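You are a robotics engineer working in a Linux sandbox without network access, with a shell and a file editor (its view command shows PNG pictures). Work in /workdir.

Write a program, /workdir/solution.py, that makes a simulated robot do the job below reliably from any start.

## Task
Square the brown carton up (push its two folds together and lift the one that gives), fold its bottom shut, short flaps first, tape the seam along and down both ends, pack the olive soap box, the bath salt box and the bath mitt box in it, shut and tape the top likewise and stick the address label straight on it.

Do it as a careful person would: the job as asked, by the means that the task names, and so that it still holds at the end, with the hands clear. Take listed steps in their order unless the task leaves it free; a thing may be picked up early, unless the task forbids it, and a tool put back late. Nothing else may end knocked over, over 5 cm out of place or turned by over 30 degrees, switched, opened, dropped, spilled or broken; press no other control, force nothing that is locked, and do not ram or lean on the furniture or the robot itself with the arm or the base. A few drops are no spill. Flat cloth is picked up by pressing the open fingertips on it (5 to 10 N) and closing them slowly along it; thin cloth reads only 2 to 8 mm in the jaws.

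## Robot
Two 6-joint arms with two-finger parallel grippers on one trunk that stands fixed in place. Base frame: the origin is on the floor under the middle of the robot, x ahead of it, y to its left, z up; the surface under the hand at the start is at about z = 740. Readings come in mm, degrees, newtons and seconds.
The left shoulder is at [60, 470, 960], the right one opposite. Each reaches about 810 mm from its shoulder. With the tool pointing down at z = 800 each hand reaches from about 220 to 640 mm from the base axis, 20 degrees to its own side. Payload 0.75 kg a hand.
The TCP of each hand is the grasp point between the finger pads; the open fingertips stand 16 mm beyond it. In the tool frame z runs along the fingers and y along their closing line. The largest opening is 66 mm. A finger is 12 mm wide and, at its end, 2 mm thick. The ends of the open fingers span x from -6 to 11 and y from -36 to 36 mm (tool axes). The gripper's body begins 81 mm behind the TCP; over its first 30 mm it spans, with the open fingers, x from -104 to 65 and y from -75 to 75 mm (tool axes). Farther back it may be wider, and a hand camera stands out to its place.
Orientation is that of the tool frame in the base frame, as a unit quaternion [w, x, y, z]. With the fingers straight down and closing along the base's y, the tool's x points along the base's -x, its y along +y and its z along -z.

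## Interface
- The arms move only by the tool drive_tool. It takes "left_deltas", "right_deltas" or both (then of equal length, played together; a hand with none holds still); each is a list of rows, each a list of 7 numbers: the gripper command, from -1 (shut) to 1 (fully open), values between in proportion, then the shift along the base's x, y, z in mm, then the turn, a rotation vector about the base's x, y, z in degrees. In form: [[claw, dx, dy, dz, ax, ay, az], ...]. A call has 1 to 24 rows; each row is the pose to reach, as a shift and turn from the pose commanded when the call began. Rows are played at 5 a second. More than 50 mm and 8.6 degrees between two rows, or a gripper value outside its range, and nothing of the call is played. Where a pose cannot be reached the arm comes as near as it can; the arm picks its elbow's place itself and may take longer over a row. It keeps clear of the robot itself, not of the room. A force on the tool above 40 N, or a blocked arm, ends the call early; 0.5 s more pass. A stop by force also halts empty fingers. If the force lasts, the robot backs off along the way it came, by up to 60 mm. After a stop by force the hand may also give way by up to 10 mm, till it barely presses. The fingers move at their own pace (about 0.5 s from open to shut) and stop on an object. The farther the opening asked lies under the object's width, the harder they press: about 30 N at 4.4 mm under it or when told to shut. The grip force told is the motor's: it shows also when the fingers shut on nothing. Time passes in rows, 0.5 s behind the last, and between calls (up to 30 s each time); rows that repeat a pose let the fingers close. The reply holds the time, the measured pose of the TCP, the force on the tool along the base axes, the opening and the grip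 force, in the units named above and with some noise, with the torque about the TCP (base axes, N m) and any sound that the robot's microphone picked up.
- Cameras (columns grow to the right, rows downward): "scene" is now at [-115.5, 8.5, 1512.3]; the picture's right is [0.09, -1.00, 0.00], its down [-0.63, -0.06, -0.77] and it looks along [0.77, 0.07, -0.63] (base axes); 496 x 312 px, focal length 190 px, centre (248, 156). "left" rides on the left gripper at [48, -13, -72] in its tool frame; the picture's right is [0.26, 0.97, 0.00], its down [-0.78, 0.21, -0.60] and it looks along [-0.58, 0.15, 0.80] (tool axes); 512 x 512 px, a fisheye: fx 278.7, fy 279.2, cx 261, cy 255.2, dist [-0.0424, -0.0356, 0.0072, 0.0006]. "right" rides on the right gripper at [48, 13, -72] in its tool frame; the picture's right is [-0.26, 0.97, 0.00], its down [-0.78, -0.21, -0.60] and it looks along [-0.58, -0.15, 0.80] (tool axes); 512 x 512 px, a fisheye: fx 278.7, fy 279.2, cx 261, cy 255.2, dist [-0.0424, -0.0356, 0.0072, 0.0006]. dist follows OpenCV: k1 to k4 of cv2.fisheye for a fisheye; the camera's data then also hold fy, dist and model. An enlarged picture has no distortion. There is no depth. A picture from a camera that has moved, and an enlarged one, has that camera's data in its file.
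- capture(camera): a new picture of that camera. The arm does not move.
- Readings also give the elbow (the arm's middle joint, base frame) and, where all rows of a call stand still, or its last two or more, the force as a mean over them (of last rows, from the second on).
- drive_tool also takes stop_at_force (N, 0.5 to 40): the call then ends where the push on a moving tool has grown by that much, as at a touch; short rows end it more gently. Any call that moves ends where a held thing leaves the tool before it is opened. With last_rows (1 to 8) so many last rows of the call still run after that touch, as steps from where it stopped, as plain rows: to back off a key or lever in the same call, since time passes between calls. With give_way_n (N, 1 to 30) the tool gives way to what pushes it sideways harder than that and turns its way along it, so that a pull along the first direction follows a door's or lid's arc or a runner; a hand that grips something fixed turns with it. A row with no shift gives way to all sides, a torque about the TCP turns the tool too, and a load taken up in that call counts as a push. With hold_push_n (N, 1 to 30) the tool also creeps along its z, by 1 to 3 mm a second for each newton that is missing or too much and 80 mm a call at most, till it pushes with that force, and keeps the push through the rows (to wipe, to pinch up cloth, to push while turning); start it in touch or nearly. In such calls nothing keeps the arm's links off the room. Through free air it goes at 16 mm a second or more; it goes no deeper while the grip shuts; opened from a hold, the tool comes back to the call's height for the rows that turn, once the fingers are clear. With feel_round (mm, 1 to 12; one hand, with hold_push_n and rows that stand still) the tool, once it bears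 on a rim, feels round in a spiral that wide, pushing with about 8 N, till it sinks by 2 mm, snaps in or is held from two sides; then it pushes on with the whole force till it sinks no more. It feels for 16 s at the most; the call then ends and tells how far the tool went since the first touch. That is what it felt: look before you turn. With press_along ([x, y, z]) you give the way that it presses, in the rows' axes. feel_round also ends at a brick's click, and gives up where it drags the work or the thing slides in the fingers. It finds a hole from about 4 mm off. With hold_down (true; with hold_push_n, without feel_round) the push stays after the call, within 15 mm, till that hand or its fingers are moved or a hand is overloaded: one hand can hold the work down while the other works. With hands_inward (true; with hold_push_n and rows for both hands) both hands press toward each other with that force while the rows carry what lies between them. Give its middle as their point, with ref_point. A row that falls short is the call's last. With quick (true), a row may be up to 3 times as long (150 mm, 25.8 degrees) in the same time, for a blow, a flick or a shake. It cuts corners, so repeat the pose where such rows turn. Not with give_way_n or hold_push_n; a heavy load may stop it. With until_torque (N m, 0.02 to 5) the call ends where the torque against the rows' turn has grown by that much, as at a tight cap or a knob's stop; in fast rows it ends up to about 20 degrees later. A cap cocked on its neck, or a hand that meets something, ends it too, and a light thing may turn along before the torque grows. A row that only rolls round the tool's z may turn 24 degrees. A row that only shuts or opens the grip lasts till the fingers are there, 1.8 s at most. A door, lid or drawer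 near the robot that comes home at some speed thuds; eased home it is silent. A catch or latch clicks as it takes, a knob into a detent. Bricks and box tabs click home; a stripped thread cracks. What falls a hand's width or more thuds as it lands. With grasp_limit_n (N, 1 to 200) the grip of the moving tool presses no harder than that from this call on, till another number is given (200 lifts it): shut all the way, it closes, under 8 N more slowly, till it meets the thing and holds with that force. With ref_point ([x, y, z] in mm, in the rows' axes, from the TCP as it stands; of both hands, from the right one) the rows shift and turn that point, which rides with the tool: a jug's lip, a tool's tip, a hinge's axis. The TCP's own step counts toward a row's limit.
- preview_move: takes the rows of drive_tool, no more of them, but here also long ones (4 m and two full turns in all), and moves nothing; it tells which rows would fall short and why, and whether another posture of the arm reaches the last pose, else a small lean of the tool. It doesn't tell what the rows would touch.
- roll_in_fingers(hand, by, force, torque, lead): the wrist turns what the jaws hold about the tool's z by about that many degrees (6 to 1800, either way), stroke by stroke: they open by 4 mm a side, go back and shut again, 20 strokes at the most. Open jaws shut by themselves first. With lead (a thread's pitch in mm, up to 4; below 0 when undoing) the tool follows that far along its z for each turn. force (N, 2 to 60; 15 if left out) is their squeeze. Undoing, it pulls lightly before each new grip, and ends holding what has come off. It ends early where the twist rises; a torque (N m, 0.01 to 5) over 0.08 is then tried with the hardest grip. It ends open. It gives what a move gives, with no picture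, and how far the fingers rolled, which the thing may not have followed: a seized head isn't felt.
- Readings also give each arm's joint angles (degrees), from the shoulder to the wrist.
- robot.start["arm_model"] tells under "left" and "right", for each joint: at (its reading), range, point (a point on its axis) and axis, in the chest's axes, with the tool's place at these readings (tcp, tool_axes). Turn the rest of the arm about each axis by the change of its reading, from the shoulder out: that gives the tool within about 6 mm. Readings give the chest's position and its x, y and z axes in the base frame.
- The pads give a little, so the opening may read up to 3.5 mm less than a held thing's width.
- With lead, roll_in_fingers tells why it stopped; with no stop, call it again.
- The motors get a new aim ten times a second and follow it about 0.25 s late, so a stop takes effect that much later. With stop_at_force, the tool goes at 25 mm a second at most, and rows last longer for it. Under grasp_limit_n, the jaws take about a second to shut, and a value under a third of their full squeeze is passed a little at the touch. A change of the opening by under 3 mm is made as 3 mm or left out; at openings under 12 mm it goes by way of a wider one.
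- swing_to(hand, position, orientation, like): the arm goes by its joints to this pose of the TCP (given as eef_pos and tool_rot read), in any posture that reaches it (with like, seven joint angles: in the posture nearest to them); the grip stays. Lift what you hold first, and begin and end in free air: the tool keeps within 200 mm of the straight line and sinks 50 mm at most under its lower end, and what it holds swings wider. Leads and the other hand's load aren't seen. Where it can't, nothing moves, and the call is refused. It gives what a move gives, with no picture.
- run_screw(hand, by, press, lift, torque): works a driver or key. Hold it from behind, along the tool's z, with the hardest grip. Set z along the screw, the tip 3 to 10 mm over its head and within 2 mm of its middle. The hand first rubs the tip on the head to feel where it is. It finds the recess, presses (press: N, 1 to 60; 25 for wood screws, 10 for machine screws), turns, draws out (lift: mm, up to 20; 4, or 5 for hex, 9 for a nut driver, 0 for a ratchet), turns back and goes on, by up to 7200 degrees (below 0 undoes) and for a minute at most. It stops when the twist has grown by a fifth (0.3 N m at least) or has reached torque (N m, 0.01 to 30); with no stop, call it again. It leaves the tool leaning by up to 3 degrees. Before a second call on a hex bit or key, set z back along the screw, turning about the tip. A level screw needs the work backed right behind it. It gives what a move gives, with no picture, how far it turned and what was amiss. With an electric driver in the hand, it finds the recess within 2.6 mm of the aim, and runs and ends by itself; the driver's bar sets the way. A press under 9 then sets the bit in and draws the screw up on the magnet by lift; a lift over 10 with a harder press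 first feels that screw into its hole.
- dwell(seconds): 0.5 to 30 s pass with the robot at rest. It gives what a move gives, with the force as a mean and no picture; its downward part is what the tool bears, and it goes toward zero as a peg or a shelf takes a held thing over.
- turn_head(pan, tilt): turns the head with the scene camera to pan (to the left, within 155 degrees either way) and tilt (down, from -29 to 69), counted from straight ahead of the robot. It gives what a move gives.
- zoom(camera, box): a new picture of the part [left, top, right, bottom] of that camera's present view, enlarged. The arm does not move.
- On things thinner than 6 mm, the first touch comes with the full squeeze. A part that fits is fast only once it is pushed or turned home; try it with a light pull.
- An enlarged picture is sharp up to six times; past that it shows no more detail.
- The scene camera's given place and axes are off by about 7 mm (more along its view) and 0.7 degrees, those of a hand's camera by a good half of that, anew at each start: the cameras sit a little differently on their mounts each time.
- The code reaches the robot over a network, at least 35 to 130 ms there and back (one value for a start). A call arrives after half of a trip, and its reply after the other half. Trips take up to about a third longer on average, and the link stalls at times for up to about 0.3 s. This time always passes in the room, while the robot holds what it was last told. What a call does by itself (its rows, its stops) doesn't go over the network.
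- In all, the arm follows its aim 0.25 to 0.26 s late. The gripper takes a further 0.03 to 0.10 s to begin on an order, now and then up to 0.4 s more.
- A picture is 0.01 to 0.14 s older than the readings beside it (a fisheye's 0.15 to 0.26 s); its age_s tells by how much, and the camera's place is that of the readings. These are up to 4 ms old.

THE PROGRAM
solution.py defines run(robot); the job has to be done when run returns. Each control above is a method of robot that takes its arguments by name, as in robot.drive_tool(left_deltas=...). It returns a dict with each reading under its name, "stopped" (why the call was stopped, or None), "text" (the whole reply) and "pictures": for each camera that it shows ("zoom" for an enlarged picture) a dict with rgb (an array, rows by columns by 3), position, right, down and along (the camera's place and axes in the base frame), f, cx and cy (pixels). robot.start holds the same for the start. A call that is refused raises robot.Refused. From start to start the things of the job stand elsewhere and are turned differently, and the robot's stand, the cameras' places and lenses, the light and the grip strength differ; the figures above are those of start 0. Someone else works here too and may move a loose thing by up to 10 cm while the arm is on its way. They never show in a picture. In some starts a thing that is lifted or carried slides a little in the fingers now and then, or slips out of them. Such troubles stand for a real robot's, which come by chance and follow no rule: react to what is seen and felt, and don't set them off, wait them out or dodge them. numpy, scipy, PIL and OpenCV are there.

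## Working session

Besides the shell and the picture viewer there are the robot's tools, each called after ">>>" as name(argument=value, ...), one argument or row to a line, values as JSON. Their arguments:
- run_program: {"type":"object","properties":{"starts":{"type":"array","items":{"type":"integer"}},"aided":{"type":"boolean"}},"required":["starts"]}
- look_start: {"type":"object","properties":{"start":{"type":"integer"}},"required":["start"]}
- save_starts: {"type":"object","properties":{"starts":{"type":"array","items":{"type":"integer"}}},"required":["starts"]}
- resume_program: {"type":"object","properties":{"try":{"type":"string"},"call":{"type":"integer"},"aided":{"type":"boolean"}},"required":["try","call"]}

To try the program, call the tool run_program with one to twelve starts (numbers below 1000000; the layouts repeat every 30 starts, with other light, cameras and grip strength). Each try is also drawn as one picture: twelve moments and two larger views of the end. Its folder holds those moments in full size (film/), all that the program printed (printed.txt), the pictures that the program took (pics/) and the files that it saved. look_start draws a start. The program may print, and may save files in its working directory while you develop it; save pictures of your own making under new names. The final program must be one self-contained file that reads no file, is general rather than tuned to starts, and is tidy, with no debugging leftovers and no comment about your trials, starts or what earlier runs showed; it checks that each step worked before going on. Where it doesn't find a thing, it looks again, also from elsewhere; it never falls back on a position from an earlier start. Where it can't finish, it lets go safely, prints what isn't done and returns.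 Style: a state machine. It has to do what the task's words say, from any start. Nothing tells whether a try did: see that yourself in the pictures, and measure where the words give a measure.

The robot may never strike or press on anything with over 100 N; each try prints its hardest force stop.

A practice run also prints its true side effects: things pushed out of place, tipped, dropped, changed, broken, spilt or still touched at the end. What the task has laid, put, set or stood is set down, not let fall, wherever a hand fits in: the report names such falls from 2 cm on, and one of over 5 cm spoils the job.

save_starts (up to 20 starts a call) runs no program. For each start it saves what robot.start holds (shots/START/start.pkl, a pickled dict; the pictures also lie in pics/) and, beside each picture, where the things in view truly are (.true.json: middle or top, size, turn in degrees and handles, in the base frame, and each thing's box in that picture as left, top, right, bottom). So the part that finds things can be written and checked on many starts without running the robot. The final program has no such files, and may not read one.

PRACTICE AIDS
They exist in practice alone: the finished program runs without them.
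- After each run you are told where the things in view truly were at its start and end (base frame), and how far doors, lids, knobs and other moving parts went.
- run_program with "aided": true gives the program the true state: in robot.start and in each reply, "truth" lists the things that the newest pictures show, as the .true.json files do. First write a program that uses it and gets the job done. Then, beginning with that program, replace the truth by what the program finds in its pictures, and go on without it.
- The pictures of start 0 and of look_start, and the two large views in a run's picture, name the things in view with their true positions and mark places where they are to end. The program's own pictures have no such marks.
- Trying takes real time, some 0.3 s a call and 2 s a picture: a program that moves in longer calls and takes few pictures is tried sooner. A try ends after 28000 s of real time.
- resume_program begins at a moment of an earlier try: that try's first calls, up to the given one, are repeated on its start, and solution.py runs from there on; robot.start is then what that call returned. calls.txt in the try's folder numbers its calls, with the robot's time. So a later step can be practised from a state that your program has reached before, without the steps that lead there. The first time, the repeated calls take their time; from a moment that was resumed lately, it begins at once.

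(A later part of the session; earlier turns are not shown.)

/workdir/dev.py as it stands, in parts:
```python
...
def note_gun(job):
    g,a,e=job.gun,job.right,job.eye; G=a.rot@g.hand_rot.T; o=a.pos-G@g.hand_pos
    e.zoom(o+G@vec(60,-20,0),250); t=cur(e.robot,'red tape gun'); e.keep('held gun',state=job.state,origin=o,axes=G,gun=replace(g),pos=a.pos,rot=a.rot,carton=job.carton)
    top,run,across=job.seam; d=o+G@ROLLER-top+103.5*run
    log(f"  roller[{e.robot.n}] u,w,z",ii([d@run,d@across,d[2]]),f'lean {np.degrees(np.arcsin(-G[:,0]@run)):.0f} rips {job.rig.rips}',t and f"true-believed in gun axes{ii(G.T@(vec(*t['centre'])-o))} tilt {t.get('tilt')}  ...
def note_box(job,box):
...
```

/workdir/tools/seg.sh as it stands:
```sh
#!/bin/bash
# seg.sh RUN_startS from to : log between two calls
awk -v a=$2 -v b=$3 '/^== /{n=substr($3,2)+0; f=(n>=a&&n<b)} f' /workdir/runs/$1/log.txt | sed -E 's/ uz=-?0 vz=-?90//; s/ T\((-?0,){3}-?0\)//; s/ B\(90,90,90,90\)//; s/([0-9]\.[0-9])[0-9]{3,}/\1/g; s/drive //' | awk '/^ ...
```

>>> run_program(
  starts=[202029,595219,199203,692404,607626,809200,108281,318433],
  aided=true,
)

```text
start 202029: the program ran to its end; ended at 671 s after 394 calls; force stops 0; side effects: parcel gun is still touched; picture: runs/085_start202029/film.png
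truly, at the start (base frame, mm): brown carton middle [454.0, -33.0, 742.0], turned -72.0 degrees; olive soap box middle [493.0, 191.0, 776.0], turned -11.0 degrees; brown carton inside top [414.0, -46.0, 813.0], turned -72.0 degrees; bath salt box middle [547.0, 260.0, 781.0], turned -11.0 degrees; bath mitt box middle [527.0, 343.0, 779.0], turned -11.0 degrees; address label middle [462.0, -558.0, 815.0], turned -67.0 degrees; brown carton back bottom flap middle [417.0, -192.0, 751.0], turned to 0.0 degrees (shut 90.0, open 0.0); brown carton left bottom flap middle [369.0, -29.0, 748.0], turned to 0.0 degrees (shut 90.0, open 0.0); brown carton front bottom flap middle [374.0, -59.0, 742.0], turned to 0.0 degrees (shut 90.0, open 0.0); brown carton left wall middle [445.0, -5.0, 748.0], turned to 2.0 degrees (shut 90.0, open 0.0); brown carton back wall middle [497.0, -167.0, 751.0], turned to 178.0 degrees (shut 90.0, open 0.0); brown carton left top flap middle [521.0, 20.0, 748.0], turned to 0.0 degrees (shut 90.0, open 0.0); red tape gun middle [433.0, -337.0, 769.0], turned -14.0 degrees; gift board middle [527.0, 264.0, 744.0], turned -11.0 degrees; brown carton front top flap middle [534.0, -8.0, 742.0], turned to 0.0 degrees (shut 90.0, open 0.0); brown carton back top flap middle [577.0, -141.0, 751.0], turned to 0.0 degrees (shut 90.0, open 0.0)
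truly, at the end (base frame, mm): brown carton middle [310.0, -112.0, 859.0], turned -29.0 degrees; olive soap box middle [493.0, 191.0, 776.0], turned -11.0 degrees; brown carton inside top [345.0, -50.0, 901.0], turned -29.0 degrees; bath salt box middle [547.0, 260.0, 781.0], turned -11.0 degrees; bath mitt box middle [527.0, 343.0, 779.0], turned -11.0 degrees; address label middle [462.0, -558.0, 815.0], turned -67.0 degrees; red tape gun middle [515.0, -155.0, 1071.0], turned 46.0 degrees; brown carton right bottom flap middle [402.0, -82.0, 903.0], turned to 89.6 degrees (shut 90.0, open 0.0); brown carton right wall middle [433.0, -98.0, 859.0], turned to 90.6 degrees (shut 90.0, open 0.0); brown carton front bottom flap middle [327.0, -81.0, 908.0], turned to 89.0 degrees (shut 90.0, open 0.0); brown carton back bottom flap middle [361.0, -17.0, 907.0], turned to 89.7 degrees (shut 90.0, open 0.0); brown carton left bottom flap middle [287.0, -17.0, 903.0], turned to 89.6 degrees (shut 90.0, open 0.0); brown carton back wall middle [378.0, 14.0, 859.0], turned to 89.4 degrees (shut 90.0, open 0.0); brown carton left wall middle [255.0, 0.0, 859.0], turned to 90.6 degrees (shut 90.0, open 0.0); brown carton front top flap middle [311.0, -112.0, 775.0], turned to 1.3 degrees (shut 90.0, open 0.0); carton leaflet middle [781.0, -112.0, 873.0], turned -88.0 degrees
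truly, parts that move: brown carton back bottom flap turns from 90 (shut) to 0 (open) degrees: 0 at the start, -81.3 to 90.3 on the way, 89.7 at the end; brown carton left bottom flap turns from 90 (shut) to 0 (open) degrees: 0 at the start, 0 to 121.7 on the way, 89.6 at the end; brown carton front bottom flap turns from 90 (shut) to 0 (open) degrees: 0 at the start, -1.5 to 90.8 on the way, 89 at the end; brown carton left wall turns from 90 (shut) to 0 (open) degrees: 2 at the start, 2 to 135 on the way, 90.6 at the end; brown carton back wall turns from 90 (shut) to 0 (open) degrees: 178 at the start, 45 to 178 on the way, 89.4 at the end; brown carton left top flap turns from 90 (shut) to 0 (open) degrees: 0 at the start, 0 to 0 on the way, 0 at the end; brown carton front top flap turns from 90 (shut) to 0 (open) degrees: 0 at the start, -1.8 to 6.3 on the way, 1.3 at the end; brown carton back top flap turns from 90 (shut) to 0 (open) degrees: 0 at the start, -3.9 to 3.9 on the way, 1.1 at the end

start 595219: the program ran to its end; ended at 1192 s after 764 calls; force stops 0; side effects: none; picture: runs/085_start595219/film.png
truly, at the start (base frame, mm): brown carton middle [433.0, 194.0, 742.0], turned -85.0 degrees; olive soap box middle [508.0, 499.0, 776.0], turned 121.0 degrees; brown carton inside top [392.0, 190.0, 813.0], turned -85.0 degrees; bath salt box middle [420.0, 493.0, 781.0], turned 121.0 degrees; bath mitt box middle [371.0, 423.0, 779.0], turned 121.0 degrees; address label middle [473.0, -387.0, 815.0], turned -96.0 degrees; brown carton back bottom flap middle [362.0, 47.0, 751.0], turned to 0.0 degrees (shut 90.0, open 0.0); brown carton back wall middle [446.0, 54.0, 751.0], turned to 178.0 degrees (shut 90.0,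 open 0.0); brown carton front bottom flap middle [350.0, 186.0, 742.0], turned to 0.0 degrees (shut 90.0, open 0.0); brown carton left bottom flap middle [351.0, 217.0, 748.0], turned to 0.0 degrees (shut 90.0, open 0.0); brown carton left wall middle [431.0, 224.0, 748.0], turned to 2.0 degrees (shut 90.0, open 0.0); brown carton back top flap middle [529.0, 61.0, 751.0], turned to 0.0 degrees (shut 90.0, open 0.0); gift board middle [430.0, 476.0, 744.0], turned 121.0 degrees; brown carton left top flap middle [510.0, 230.0, 748.0], turned to 0.0 degrees (shut 90.0, open 0.0); red tape gun middle [464.0, -230.0, 769.0], turned 2.0 degrees
truly, at the end (base frame, mm): brown carton middle [322.0, -43.0, 790.0], turned 152.0 degrees; olive soap box middle [348.0, 14.0, 771.0], turned 61.0 degrees; brown carton inside top [356.0, 21.0, 748.0], turned 152.0 degrees; bath salt box middle [402.0, -24.0, 780.0], turned 62.0 degrees; bath mitt box middle [308.0, 43.0, 778.0], turned 62.0 degrees; address label middle [352.0, -22.0, 840.0], turned -120.0 degrees; gift board middle [430.0, 476.0, 744.0], turned 121.0 degrees
truly, parts that move: brown carton back bottom flap turns from 90 (shut) to 0 (open) degrees: 0 at the start, -93.1 to 90.4 on the way, 90 at the end; brown carton back wall turns from 90 (shut) to 0 (open) degrees: 178 at the start, 45 to 178 on the way, 90.5 at the end; brown carton front bottom flap turns from 90 (shut) to 0 (open) degrees: 0 at the start, -1.3 to 90.7 on the way, 90 at the end; brown carton left bottom flap turns from 90 (shut) to 0 (open) degrees: 0 at the start, 0 to 123.1 on the way, 89.7 at the end; brown carton left wall turns from 90 (shut) to 0 (open) degrees: 2 at the start, 2 to 135 on the way, 89.5 at the end; brown carton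 back top flap turns from 90 (shut) to 0 (open) degrees: 0 at the start, -4.6 to 90.3 on the way, 90.3 at the end; brown carton left top flap turns from 90 (shut) to 0 (open) degrees: 0 at the start, -1.6 to 107.6 on the way, 89.9 at the end; brown carton front top flap turns from 90 (shut) to 0 (open) degrees: 0 at the start, -2.1 to 90.7 on the way, 90.3 at the end

start 199203: the program ran to its end; ended at 992 s after 634 calls; force stops 0; side effects: none; picture: runs/085_start199203/film.png
truly, at the start (base frame, mm): olive soap box middle [395.0, 375.0, 776.0], turned -132.0 degrees; brown carton inside top [439.0, 23.0, 813.0], turned -89.0 degrees; bath salt box middle [426.0, 293.0, 781.0], turned -132.0 degrees; bath mitt box middle [507.0, 267.0, 779.0], turned -132.0 degrees; address label middle [475.0, -552.0, 815.0], turned -69.0 degrees; brown carton left bottom flap middle [400.0, 52.0, 748.0], turned to 0.0 degrees (shut 90.0, open 0.0); brown carton front bottom flap middle [397.0, 22.0, 742.0], turned to 0.0 degrees (shut 90.0, open 0.0); brown carton back bottom flap middle [400.0, -118.0, 751.0], turned to 0.0 degrees (shut 90.0, open 0.0); brown carton left wall middle [480.0, 54.0, 748.0], turned to 2.0 degrees (shut 90.0, open 0.0); gift board middle [439.0, 308.0, 744.0], turned -132.0 degrees; brown carton back wall middle [484.0, -116.0, 751.0], turned to 178.0 degrees (shut 90.0, open 0.0); brown carton left top flap middle [560.0, 56.0, 748.0], turned to 0.0 degrees (shut 90.0, open 0.0); brown carton front top flap middle [565.0, 26.0, 742.0], turned to 0.0 degrees (shut 90.0, open 0.0); brown carton back top flap middle [568.0, -114.0, 751.0], turned to 0.0 degrees (shut 90.0, open 0.0); red tape gun middle [432.0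, -338.0, 769.0], turned -8.0 degrees
truly, at the end (base frame, mm): brown carton middle [328.0, -41.0, 790.0], turned 152.0 degrees; olive soap box middle [354.0, 10.0, 771.0], turned 62.0 degrees; brown carton inside top [362.0, 22.0, 748.0], turned 152.0 degrees; bath salt box middle [407.0, -22.0, 780.0], turned 65.0 degrees; bath mitt box middle [314.0, 42.0, 778.0], turned 63.0 degrees; address label middle [362.0, -15.0, 840.0], turned -118.0 degrees; label feeder middle [511.0, -538.0, 777.0], turned -69.0 degrees
truly, parts that move: brown carton left bottom flap turns from 90 (shut) to 0 (open) degrees: 0 at the start, 0 to 119.3 on the way, 89.7 at the end; brown carton front bottom flap turns from 90 (shut) to 0 (open) degrees: 0 at the start, -1.3 to 90.6 on the way, 90 at the end; brown carton back bottom flap turns from 90 (shut) to 0 (open) degrees: 0 at the start, -83.6 to 90.4 on the way, 90 at the end; brown carton left wall turns from 90 (shut) to 0 (open) degrees: 2 at the start, 2 to 135 on the way, 88.3 at the end; brown carton back wall turns from 90 (shut) to 0 (open) degrees: 178 at the start, 45 to 178 on the way, 91.7 at the end; brown carton left top flap turns from 90 (shut) to 0 (open) degrees: 0 at the start, -2.1 to 107.2 on the way, 89.9 at the end; brown carton front top flap turns from 90 (shut) to 0 (open) degrees: 0 at the start, -1.9 to 90.7 on the way, 90.3 at the end; brown carton back top flap turns from 90 (shut) to 0 (open) degrees: 0 at the start, -1.5 to 90.3 on the way, 90.3 at the end

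start 692404: the program ran to its end; ended at 1022 s after 626 calls; force stops 0; side effects: none; picture: runs/085_start692404/film.png
truly, at the start (base frame, mm): brown carton middle [388.0, 116.0, 742.0], turned -79.0 degrees; olive soap box middle [460.0, 409.0, 776.0], turned -14.0 degrees; brown carton inside top [347.0, 108.0, 813.0], turned -79.0 degrees; bath salt box middle [518.0, 474.0, 781.0], turned -14.0 degrees; bath mitt box middle [503.0, 559.0, 779.0], turned -14.0 degrees; address label middle [424.0, -371.0, 815.0], turned -83.0 degrees; brown carton back bottom flap middle [333.0, -37.0, 751.0], turned to 0.0 degrees (shut 90.0, open 0.0); brown carton back wall middle [416.0, -21.0, 751.0], turned to 178.0 degrees (shut 90.0, open 0.0); brown carton front bottom flap middle [306.0, 100.0, 742.0], turned to 0.0 degrees (shut 90.0, open 0.0); brown carton left bottom flap middle [304.0, 130.0, 748.0], turned to 0.0 degrees (shut 90.0, open 0.0); brown carton left wall middle [382.0, 146.0, 748.0], turned to 2.0 degrees (shut 90.0, open 0.0); brown carton back top flap middle [498.0, -4.0, 751.0], turned to 0.0 degrees (shut 90.0, open 0.0); brown carton front top flap middle [470.0, 133.0, 742.0], turned to 0.0 degrees (shut 90.0, open 0.0); brown carton left top flap middle [461.0, 161.0, 748.0], turned to 0.0 degrees (shut 90.0, open 0.0); red tape gun middle [483.0, -173.0, 769.0], turned 3.0 degrees; gift board middle [498.0, 479.0, 744.0], turned -14.0 degrees
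truly, at the end (base frame, mm): brown carton middle [330.0, -40.0, 790.0], turned 151.0 degrees; olive soap box middle [357.0, 12.0, 771.0], turned -120.0 degrees; brown carton inside top [364.0, 23.0, 748.0], turned 151.0 degrees; bath salt box middle [414.0, -26.0, 780.0], turned -118.0 degrees; bath mitt box middle [316.0, 42.0, 778.0], turned -118.0 degrees; address label middle [362.0, -16.0, 840.0], turned -120.0 degrees
truly, parts that move: brown carton back bottom flap turns from 90 (shut) to 0 (open) degrees: 0 at the start, -72.4 to 90.3 on the way, 90 at the end; brown carton back wall turns from 90 (shut) to 0 (open) degrees: 178 at the start, 45 to 178 on the way, 90.6 at the end; brown carton front bottom flap turns from 90 (shut) to 0 (open) degrees: 0 at the start, -1.5 to 90.6 on the way, 90 at the end; brown carton left bottom flap turns from 90 (shut) to 0 (open) degrees: 0 at the start, 0 to 125.1 on the way, 89.7 at the end; brown carton left wall turns from 90 (shut) to 0 (open) degrees: 2 at the start, 2 to 135 on the way, 89.4 at the end; brown carton back top flap turns from 90 (shut) to 0 (open) degrees: 0 at the start, -1 to 90.3 on the way, 90.3 at the end; brown carton front top flap turns from 90 (shut) to 0 (open) degrees: 0 at the start, -1.1 to 90.8 on the way, 90.3 at the end; brown carton left top flap turns from 90 (shut) to 0 (open) degrees: 0 at the start, -1.9 to 109 on the way, 89.9 at the end

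start 607626: the program ran to its end; ended at 1010 s after 643 calls; force stops 0; side effects: none; picture: runs/085_start607626/film.png
truly, at the start (base frame, mm): brown carton middle [372.0, 64.0, 742.0], turned -96.0 degrees; olive soap box middle [434.0, 440.0, 776.0], turned -156.0 degrees; brown carton inside top [330.0, 68.0, 813.0], turned -96.0 degrees; bath salt box middle [430.0, 353.0, 781.0], turned -156.0 degrees; bath mitt box middle [494.0, 296.0, 779.0], turned -156.0 degrees; address label middle [432.0, -455.0, 815.0], turned -90.0 degrees; gift board middle [448.0, 361.0, 744.0], turned -156.0 degrees; brown carton back bottom flap middle [275.0, -67.0, 751.0], turned to 0.0 degrees (shut 90.0, open 0.0); brown carton back wall middle [358.0, -75.0, 751.0], turned to 178.0 degrees (shut 90.0, open 0.0); brown carton front bottom flap middle [288.0, 72.0, 742.0], turned to 0.0 degrees (shut 90.0, open 0.0); brown carton left bottom flap middle [295.0, 102.0, 748.0], turned to 0.0 degrees (shut 90.0, open 0.0); brown carton back top flap middle [442.0, -83.0, 751.0], turned to 0.0 degrees (shut 90.0, open 0.0); brown carton left wall middle [375.0, 94.0, 748.0], turned to 2.0 degrees (shut 90.0, open 0.0); brown carton left top flap middle [454.0, 87.0, 748.0], turned to 0.0 degrees (shut 90.0, open 0.0); brown carton front top flap middle [455.0, 56.0, 742.0], turned to 0.0 degrees (shut 90.0, open 0.0); red tape gun middle [420.0, -310.0, 769.0], turned 0.0 degrees
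truly, at the end (base frame, mm): brown carton middle [327.0, -46.0, 790.0], turned 152.0 degrees; olive soap box middle [351.0, 9.0, 771.0], turned 63.0 degrees; brown carton inside top [361.0, 18.0, 748.0], turned 152.0 degrees; bath salt box middle [400.0, -28.0, 780.0], turned 63.0 degrees; bath mitt box middle [308.0, 34.0, 778.0], turned 64.0 degrees; address label middle [355.0, -23.0, 840.0], turned -117.0 degrees; label feeder middle [470.0, -455.0, 777.0], turned -90.0 degrees
truly, parts that move: brown carton back bottom flap turns from 90 (shut) to 0 (open) degrees: 0 at the start, -86 to 90.3 on the way, 90 at the end; brown carton back wall turns from 90 (shut) to 0 (open) degrees: 178 at the start, 45 to 178 on the way, 90.4 at the end; brown carton front bottom flap turns from 90 (shut) to 0 (open) degrees: 0 at the start, -1.3 to 90.8 on the way, 90 at the end; brown carton left bottom flap turns from 90 (shut) to 0 (open) degrees: 0 at the start, 0 to 120.5 on the way, 89.7 at the end; brown carton back top flap turns from 90 (shut) to 0 (open) degrees: 0 at the start, -1.2 to 90.3 on the way, 90.3 at the end; brown carton left wall turns from 90 (shut) to 0 (open) degrees: 2 at the start, 2 to 135 on the way, 89.6 at the end; brown carton left top flap turns from 90 (shut) to 0 (open) degrees: 0 at the start, -1.8 to 106.4 on the way, 90 at the end; brown carton front top flap turns from 90 (shut) to 0 (open) degrees: 0 at the start, -2 to 90.7 on the way, 90.3 at the end

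start 809200: the program ran to its end; ended at 380 s after 264 calls; force stops 1, the hardest at 40 N; side effects: parcel front bottom is still touched; picture: runs/085_start809200/film.png
truly, at the start (base frame, mm): brown carton middle [433.0, 193.0, 742.0], turned -76.0 degrees; olive soap box middle [400.0, 567.0, 776.0], turned -103.0 degrees; brown carton inside top [392.0, 183.0, 813.0], turned -76.0 degrees; bath salt box middle [467.0, 511.0, 781.0], turned -103.0 degrees; bath mitt box middle [551.0, 527.0, 779.0], turned -103.0 degrees; address label middle [432.0, -325.0, 815.0], turned -81.0 degrees; brown carton back bottom flap middle [385.0, 37.0, 751.0], turned to 0.0 degrees (shut 90.0, open 0.0); brown carton front bottom flap middle [352.0, 173.0, 742.0], turned to 0.0 degrees (shut 90.0, open 0.0); brown carton left bottom flap middle [348.0, 203.0, 748.0], turned to 0.0 degrees (shut 90.0, open 0.0); brown carton back wall middle [467.0, 57.0, 751.0], turned to 178.0 degrees (shut 90.0, open 0.0); gift board middle [471.0, 530.0, 744.0], turned -103.0 degrees; brown carton left wall middle [426.0, 222.0, 748.0], turned to 2.0 degrees (shut 90.0, open 0.0); red tape gun middle [425.0, -163.0, 769.0], turned -2.0 degrees; brown carton back top flap middle [548.0, 77.0, 751.0], turned to 0.0 degrees (shut 90.0, open 0.0); brown carton left top flap middle [504.0, 241.0, 748.0], turned to 0.0 degrees (shut 90.0, open 0.0); label feeder middle [470.0, -319.0, 777.0], turned -81.0 degrees
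truly, at the end (base frame, mm): brown carton middle [240.0, 677.0, 988.0], turned 1.0 degrees; olive soap box middle [400.0, 567.0, 776.0], turned -103.0 degrees; bath salt box middle [467.0, 511.0, 781.0], turned -103.0 degrees; bath mitt box middle [551.0, 527.0, 779.0], turned -103.0 degrees; address label middle [432.0, -325.0, 815.0], turned -81.0 degrees; brown carton front bottom flap middle [240.0, 644.0, 1065.0], turned to -3.4 degrees (shut 90.0, open 0.0); brown carton left bottom flap middle [139.0, 714.0, 1089.0], turned to 0.0 degrees (shut 90.0, open 0.0); brown carton back bottom flap middle [242.0, 802.0, 1119.0], turned to -35.9 degrees (shut 90.0, open 0.0); brown carton left wall middle [139.0, 743.0, 1014.0], turned to 88.5 degrees (shut 90.0, open 0.0); brown carton back wall middle [242.0, 811.0, 1040.0], turned to 91.5 degrees (shut 90.0, open 0.0); gift board middle [471.0, 530.0, 744.0], turned -103.0 degrees
truly, parts that move: brown carton back bottom flap turns from 90 (shut) to 0 (open) degrees: 0 at the start, -77 to 0.5 on the way, -35.9 at the end; brown carton front bottom flap turns from 90 (shut) to 0 (open) degrees: 0 at the start, -3.5 to 1.6 on the way, -3.4 at the end; brown carton left bottom flap turns from 90 (shut) to 0 (open) degrees: 0 at the start, 0 to 0 on the way, 0 at the end; brown carton back wall turns from 90 (shut) to 0 (open) degrees: 178 at the start, 45 to 178 on the way, 91.5 at the end; brown carton left wall turns from 90 (shut) to 0 (open) degrees: 2 at the start, 2 to 135 on the way, 88.5 at the end; brown carton back top flap turns from 90 (shut) to 0 (open) degrees: 0 at the start, 0 to 0 on the way, 0 at the end; brown carton left top flap turns from 90 (shut) to 0 (open) degrees: 0 at the start,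 0 to 0 on the way, 0 at the end; brown carton front top flap turns from 90 (shut) to 0 (open) degrees: 0 at the start, 0 to 0.8 on the way, 0.8 at the end

start 108281: the program ran to its end; ended at 1006 s after 623 calls; force stops 0; side effects: none; picture: runs/085_start108281/film.png
truly, at the start (base frame, mm): olive soap box middle [508.0, 366.0, 776.0], turned 179.0 degrees; brown carton inside top [420.0, 48.0, 813.0], turned -91.0 degrees; bath salt box middle [466.0, 289.0, 781.0], turned 179.0 degrees; bath mitt box middle [499.0, 210.0, 779.0], turned 179.0 degrees; address label middle [455.0, -458.0, 815.0], turned -83.0 degrees; brown carton back bottom flap middle [375.0, -91.0, 751.0], turned to 0.0 degrees (shut 90.0, open 0.0); brown carton back wall middle [459.0, -93.0, 751.0], turned to 178.0 degrees (shut 90.0, open 0.0); brown carton front bottom flap middle [378.0, 49.0, 742.0], turned to 0.0 degrees (shut 90.0, open 0.0); brown carton left bottom flap middle [383.0, 79.0, 748.0], turned to 0.0 degrees (shut 90.0, open 0.0); brown carton left wall middle [463.0, 77.0, 748.0], turned to 2.0 degrees (shut 90.0, open 0.0); brown carton back top flap middle [543.0, -95.0, 751.0], turned to 0.0 degrees (shut 90.0, open 0.0); red tape gun middle [432.0, -284.0, 769.0], turned 5.0 degrees; brown carton front top flap middle [546.0, 45.0, 742.0], turned to 0.0 degrees (shut 90.0, open 0.0); brown carton left top flap middle [543.0, 75.0, 748.0], turned to 0.0 degrees (shut 90.0, open 0.0); gift board middle [486.0, 288.0, 744.0], turned 179.0 degrees; carton leaflet middle [702.0, 66.0, 873.0], turned -92.0 degrees
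truly, at the end (base frame, mm): brown carton middle [326.0, -37.0, 790.0], turned 152.0 degrees; olive soap box middle [354.0, 16.0, 771.0], turned 61.0 degrees; brown carton inside top [360.0, 26.0, 748.0], turned 152.0 degrees; bath salt box middle [400.0, -16.0, 780.0], turned 63.0 degrees; bath mitt box middle [313.0, 43.0, 778.0], turned 62.0 degrees; address label middle [358.0, -10.0, 840.0], turned -117.0 degrees; label feeder middle [492.0, -453.0, 777.0], turned -83.0 degrees
truly, parts that move: brown carton back bottom flap turns from 90 (shut) to 0 (open) degrees: 0 at the start, -82.2 to 90.3 on the way, 90 at the end; brown carton back wall turns from 90 (shut) to 0 (open) degrees: 178 at the start, 45 to 178 on the way, 90.3 at the end; brown carton front bottom flap turns from 90 (shut) to 0 (open) degrees: 0 at the start, -1.5 to 90.7 on the way, 90 at the end; brown carton left bottom flap turns from 90 (shut) to 0 (open) degrees: 0 at the start, 0 to 123.3 on the way, 89.7 at the end; brown carton left wall turns from 90 (shut) to 0 (open) degrees: 2 at the start, 2 to 135 on the way, 89.7 at the end; brown carton back top flap turns from 90 (shut) to 0 (open) degrees: 0 at the start, -1.3 to 90.4 on the way, 90.3 at the end; brown carton front top flap turns from 90 (shut) to 0 (open) degrees: 0 at the start, -1.4 to 90.7 on the way, 90.3 at the end; brown carton left top flap turns from 90 (shut) to 0 (open) degrees: 0 at the start, -1.1 to 106.2 on the way, 89.9 at the end

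start 318433: the program ran to its end; ended at 1070 s after 646 calls; force stops 0; side effects: none; picture: runs/085_start318433/film.png
truly, at the start (base frame, mm): brown carton middle [436.0, 119.0, 742.0], turned -77.0 degrees; olive soap box middle [477.0, 324.0, 776.0], turned -14.0 degrees; brown carton inside top [395.0, 110.0, 813.0], turned -77.0 degrees; bath salt box middle [535.0, 390.0, 781.0], turned -14.0 degrees; bath mitt box middle [521.0, 474.0, 779.0], turned -14.0 degrees; address label middle [424.0, -429.0, 815.0], turned -87.0 degrees; brown carton back bottom flap middle [386.0, -36.0, 751.0], turned to 0.0 degrees (shut 90.0, open 0.0); brown carton back wall middle [468.0, -17.0, 751.0], turned to 178.0 degrees (shut 90.0, open 0.0); brown carton front bottom flap middle [355.0, 100.0, 742.0], turned to 0.0 degrees (shut 90.0, open 0.0); brown carton left bottom flap middle [351.0, 130.0, 748.0], turned to 0.0 degrees (shut 90.0, open 0.0); red tape gun middle [443.0, -224.0, 769.0], turned 3.0 degrees; brown carton back top flap middle [550.0, 2.0, 751.0], turned to 0.0 degrees (shut 90.0, open 0.0); brown carton left wall middle [429.0, 149.0, 748.0], turned to 2.0 degrees (shut 90.0, open 0.0); gift board middle [516.0, 395.0, 744.0], turned -14.0 degrees; brown carton front top flap middle [518.0, 138.0, 742.0], turned to 0.0 degrees (shut 90.0, open 0.0); brown carton left top flap middle [507.0, 167.0, 748.0], turned to 0.0 degrees (shut 90.0, open 0.0)
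truly, at the end (base frame, mm): brown carton middle [333.0, -39.0, 790.0], turned 152.0 degrees; olive soap box middle [363.0, 15.0, 771.0], turned -116.0 degrees; brown carton inside top [367.0, 25.0, 748.0], turned 152.0 degrees; bath salt box middle [418.0, -21.0, 780.0], turned -117.0 degrees; bath mitt box middle [319.0, 44.0, 778.0], turned -115.0 degrees; address label middle [362.0, -6.0, 840.0], turned -118.0 degrees; label feeder middle [462.0, -427.0, 777.0], turned -87.0 degrees
truly, parts that move: brown carton back bottom flap turns from 90 (shut) to 0 (open) degrees: 0 at the start, -103.2 to 90.4 on the way, 90 at the end; brown carton back wall turns from 90 (shut) to 0 (open) degrees: 178 at the start, 45 to 178 on the way, 91.1 at the end; brown carton front bottom flap turns from 90 (shut) to 0 (open) degrees: 0 at the start, -1.5 to 90.6 on the way, 90 at the end; brown carton left bottom flap turns from 90 (shut) to 0 (open) degrees: 0 at the start, 0 to 123.5 on the way, 89.7 at the end; brown carton back top flap turns from 90 (shut) to 0 (open) degrees: 0 at the start, -1.6 to 90.3 on the way, 90.3 at the end; brown carton left wall turns from 90 (shut) to 0 (open) degrees: 2 at the start, 2 to 135 on the way, 88.9 at the end; brown carton front top flap turns from 90 (shut) to 0 (open) degrees: 0 at the start, -1.1 to 90.8 on the way, 90.3 at the end; brown carton left top flap turns from 90 (shut) to 0 (open) degrees: 0 at the start, -2.7 to 107.2 on the way, 89.9 at the end
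```

```bash
cd /workdir; cat > tools/over.sh <<'E'
#!/bin/bash
# over.sh RUN : troubles and repeated states of each start
cd /workdir; for d in runs/$1_start*; do echo "--- $d"; awk '/^== /{st=$2 $3} /^!!/{print st, $0}' $d/log.txt | cut -c1-${W:-190}
grep -E "^== " $d/log.txt | awk '{print $2}' | sort | uniq -c | awk '{n=1} $2~/^(fold_|hand_over|take_gun|hold_|tape_|cut_|return_|check_tape|raise_flap$|make_room|slide_flat)/{n=2} $2~/_box/{n=3} $2=="place_carton"{n=6} $2~/^(spread|raise_flap_f)/{n=0} $1>n && $2!~/^(tape_|cut_|return_|hold_)/{printf "%s×%s ", $2,$1}'; grep -E "askew|far wall" $d/log.txt | cut -c1-60 | tr '\n' ' '; echo; done
E
chmod +x tools/over.sh; tools/over.sh 085
```

```text
--- runs/085_start108281
slide_flat×3   askew 1.0 
--- runs/085_start199203
take_box@343 !! take box: a move was stopped (stopped in row 4 (left hand): the held thing left the tool; the commanded pose is now the measured one)
take_box@362 !! take box: a move was stopped (stopped in row 3 (left hand): the held thing left the tool; the commanded pose is now the measured one)
take_box@410 !! take box: a move was stopped (stopped in row 4 (left hand): the held thing left the tool; the commanded pose is now the measured one)
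place_carton×9 recover×3 review_packing×3 take_box×6   askew 0.25 
--- runs/085_start202029
tape_first_end@263 !! tape first end: the roller has not come onto the flaps
tape_first_end@318 !! tape first end: the tape does not stick
recover@329 !! recover: a move was stopped (out of reach)
recover@335 !! recover: a move was stopped (out of reach)
take_gun@354 !! take gun: the tape gun has turned in the jaws
take_gun@380 !! take gun: the tape gun has turned in the jaws
recover×6 review_taping×3 take_gun×4 
--- runs/085_start318433
take_box@411 !! take box: a move was stopped (stopped in row 4 (left hand): the held thing left the tool; the commanded pose is now the measured one)
place_carton×7 raise_flap_further×1 take_box×4   askew -0.375 
--- runs/085_start595219
take_box@504 !! take box: the bath salt box is not between the fingers
check_tape×3 place_carton×7 raise_flap_further×1 slide_flat×3 take_box×4 take_gun×3   askew -1.25 
--- runs/085_start607626
raise_flap×3   askew 0.875 
--- runs/085_start692404
raise_flap_further×1   askew -1.75 
--- runs/085_start809200
square@164 !! square: the carton is not to be seen
review_squaring@200 !! review squaring: the carton is not to be seen
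review_squaring@213 !! review squaring: the carton is not to be seen
review_squaring@226 !! review squaring: the carton is not to be seen
review_squaring@239 !! review squaring: the carton is not to be seen
review_squaring@252 !! review squaring: the carton is not to be seen
raise_flap_further×1 recover×6 review_squaring×5 
```

```bash
cd /workdir && W=200 tools/seg.sh 085_start199203 343 430 | grep -vE "wide|conf|glim|look"; echo; W=200 tools/seg.sh 085_start318433 411 432 | grep -vE "wide|conf|glim|look"; echo;  W=200 tools/seg.sh 085_start595219 504 535 | grep -vE "wide|conf|glim|look"; echo; W=200 tools/seg.sh 085_start809200 140 201
```

```text
place_carton@343:take_box@343:  salt box[345] (429,292) 46 err(3,-1) -2
  salt box[349] (429,292) 46 err(3,-1) -2
[353] L p(414,308,893) e[ 5.2  2.4 -8.6] F(0,0,1) w24.2 stopped in row 4 (left hand): the held thing left the tool; the commanded pose is now the measured one
!! take box: a move was stopped (stopped in row 4 (left hand): the held thing left the tool; the commanded pose is now the measured one)
place_carton@362:take_box@362:  salt box[364] (430,293) 48 err(2,-1) -1
  salt box[368] (431,293) 49 err(3,-1) -0
[371] L p(435,299,836) e[ 1.8  3.7 -1. ] F(1,0,1) w27.6 stopped in row 3 (left hand): the held thing left the tool; the commanded pose is now the measured one
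!! take box: a move was stopped (stopped in row 3 (left hand): the held thing left the tool; the commanded pose is now the measured one)
place_carton@380:take_box@380:  salt box[382] (432,293) 47 err(3,-1) -1
  salt box[386] (432,293) 47 err(3,-1) -1
  box[404] slot,w (55,-18) [752.0, 826.0] yaw 1 tilt 11
  set down 5.7 41.5
  box[408] slot,w (60,-19) [747.0, 813.0] yaw 3 tilt 0
place_carton@410:take_box@410:  mitt box[412] (511,267) 226 err(4,0) -2
  mitt box[416] (510,264) 226 err(3,-3) -2
[420] L p(500,292,898) e[1.8 4.7 0.1] F(-2,0,-1) w8.4 stopped in row 4 (left hand): the held thing left the tool; the commanded pose is now the measured one
!! take box: a move was stopped (stopped in row 4 (left hand): the held thing left the tool; the commanded pose is now the measured one)
place_carton@426:take_box@426:  mitt box[428] (517,282) 49 err(4,-1) -1
  mitt box[432] (517,282) 49 err(4,-1) -1

place_carton@411:take_box@411:  mitt box[413] (518,478) 166 err(-3,4) 0
  mitt box[417] (520,478) 167 err(-1,4) 1
[423] L p(514,472,897) e[ 8.  -2.1 -0.7] F(0,1,0) w14.9 stopped in row 4 (left hand): the held thing left the tool; the commanded pose is now the measured one
!! take box: a move was stopped (stopped in row 4 (left hand): the held thing left the tool; the commanded pose is now the measured one)
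place_carton@431:take_box@431:  mitt box[433] (516,437) -8 err(-5,4) 0
  mitt box[437] (519,437) -7 err(-2,4) 1

place_carton@504:take_box@504:  salt box[506] (429,499) -38 err(9,6) 20
  salt box[510] (427,498) 143 err(7,5) 22
!! take box: the bath salt box is not between the fingers
place_carton@520:take_box@520:  salt box[522] (430,498) 126 err(5,0) 2
  salt box[526] (430,498) 125 err(5,0) 1
  box[544] slot,w (50,-23) [749.0, 821.0] yaw 0 tilt 11
  set down 3.7 41.4
  box[549] slot,w (59,-22) [747.0, 813.0] yaw 0 tilt 0

make_room@151:  conf[154] mid(492,129,780) u-110 uz=0 vz=0 th=31 B(0,0,-36,0)  ERR(6,3,1) yaw-0 th1 
  carried[158] mid(460,35,792) u-90 uz=-0 vz=-0 th=43 B(0,0,-36,0)
  look[164] mid(466,45,777) u-90 uz=0 vz=0 th=29 B(0,0,-36,0)  err(8,4,0) yaw0 tilt0
make_room@164:square@164:  pin 358 0
  conf[167] mid(466,44,777) u-90 uz=0 vz=0 th=29 B(0,0,-36,0)  ERR(8,2,-2) yaw-0 th-1 
[176] R p(463,-158,817) e[ 17.  -31.4  22. ] F(4,2,0) w0.0 stopped in row 5 (right hand): the force on the tool passed its limit at 40 N (the readings are from after the stop); the commanded pose is n
  pushed[181] mid(458,159,793) u-89 uz=-0 vz=-0 th=135 B(0,0,-36,0)
!! square: the carton is not to be seen
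recover@199:review_squaring@200:!! review squaring: the carton is not to be seen
```

```bash
cd /workdir && W=230 tools/seg.sh 085_start202029 240 400 | grep -vE "wide|conf|look" | sed 's/true-believed in gun axes/tb/'; grep calib runs/085_start202029/log.txt | tail -1
```

```text
take_gun@243:  tape gun[245] (435,-333) -16 None
  tape gun[251] (435,-335) -13 err(2,-1) 2
  roller[257] u,w,z (-60,-26,31) lean 5 rips 0 tb(-2,-1,-7) tilt 95 w21.9
  pivot 2 4.3 282
  e547  glim[263] mid(344,-49,859) u-30 th=90  ERR(0,1,0) yaw-1 th-2 
tape_first_end@263:[273] R p(443,-96,1081) e[-20.5  24.9  -2.8] F(7,0,-11) w25.4 heard: rip
[274] R p(444,-96,1104) e[-20.3  25.1  -0.9] F(7,-1,-10) w25.4 heard: rip
  roller[276] u,w,z (-1,-9,23) lean -0 rips 2 tb(12,0,-7) tilt 98 w21.9
  pivot 5 4.1 224
  miss [-12.   17.1   1.4]
  miss [-6.3  5.9 -0.1]
[280] R p(444,-102,1103) e[  4.7  -4.3 -14.7] F(0,-4,-4) w23.5 heard: rip
  roller[281] u,w,z (17,-10,-7) lean 1 rips 3 tb(10,8,-2) tilt 91 w23.5
  pivot -2 6.6 -260
  landed 3.4 3
  sunk 19.1
!! tape first end: the roller has not come onto the flaps
recover@283:[284] R p(484,-160,1132) e[-1.4  4.7 -1.3] F(11,7,-2) w21.6 heard: snap
take_gun@298:  tape gun[300] (447,-345) -15 None
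  tape gun[306] (446,-345) -13 err(1,-1) 3
  roller[312] u,w,z (-58,-29,29) lean 5 rips 3 tb(-5,-2,-24) tilt 83 w21.9
  pivot 6 2.0 272
  e649  glim[318] mid(343,-54,859) u-29 th=90  ERR(0,0,0) yaw-0 th-1 
tape_first_end@318:!! tape first end: the tape does not stick
recover@329:[335] R p(377,-318,774) e[ 7.3 18.9 12. ] F(-1,-1,-1) w50.0 right hand out of reach, approached as far as the arm can: row 1 (row 1: the arm can't take that pose from this posture; short by 0.0 mm and 4.0 degrees)
!! recover: a move was stopped (out of reach)
recover@335:[340] R p(368,-331,758) e[-2.1  5.4 -3.8] F(-1,0,-1) w49.7 right hand out of reach, approached as far as the arm can: row 1 (row 1: the arm can't take that pose from this posture; short by 0.0 mm and 4.0 degrees)
!! recover: a move was stopped (out of reach)
take_gun@354:  tape gun[356] (432,-348) -17 None
  tape gun[361] (432,-349) -14 err(2,0) 3
  roller[367] u,w,z (-58,-31,25) lean 5 rips 3 tb(-1,-1,-20) tilt 108 w21.9
  pivot 13 17.4 273
!! take gun: the tape gun has turned in the jaws
take_gun@380:  tape gun[382] (434,-333) -16 None
  tape gun[387] (434,-335) -12 err(2,-1) 2
  roller[393] u,w,z (-57,-31,22) lean 4 rips 3 tb(0,-1,-18) tilt 106 w21.6
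  pivot 12 17.0 273
!! take gun: the tape gun has turned in the jaws
recover@394:
  calib [18, 20] [-0.3  0.1 -0.1 -0.7  3.9  3.1] [-0.6 -0.  -0.2  1.7 -0.5  0.2] [-0.9  0.1  0.3  1.7  0.1 -1.5] [np.float64(-0.5), np.float64(-1.3)]
```

```bash
cd /workdir; wc -l src/*.py; ls runs | tail -14; cat solution.py
```

```text
   505 src/a_base.py
   265 src/b_model.py
   471 src/c_eye.py
  1135 src/c_job.py
  2376 total
083_start59
083_start7
084_start202029
084_start595219
084_start770562
084_start895488
085_start108281
085_start199203
085_start202029
085_start318433
085_start595219
085_start607626
085_start692404
085_start809200
import sys; sys.path.insert(0,'/workdir')
from dev import *
def run(robot): go(robot,most=5)
```

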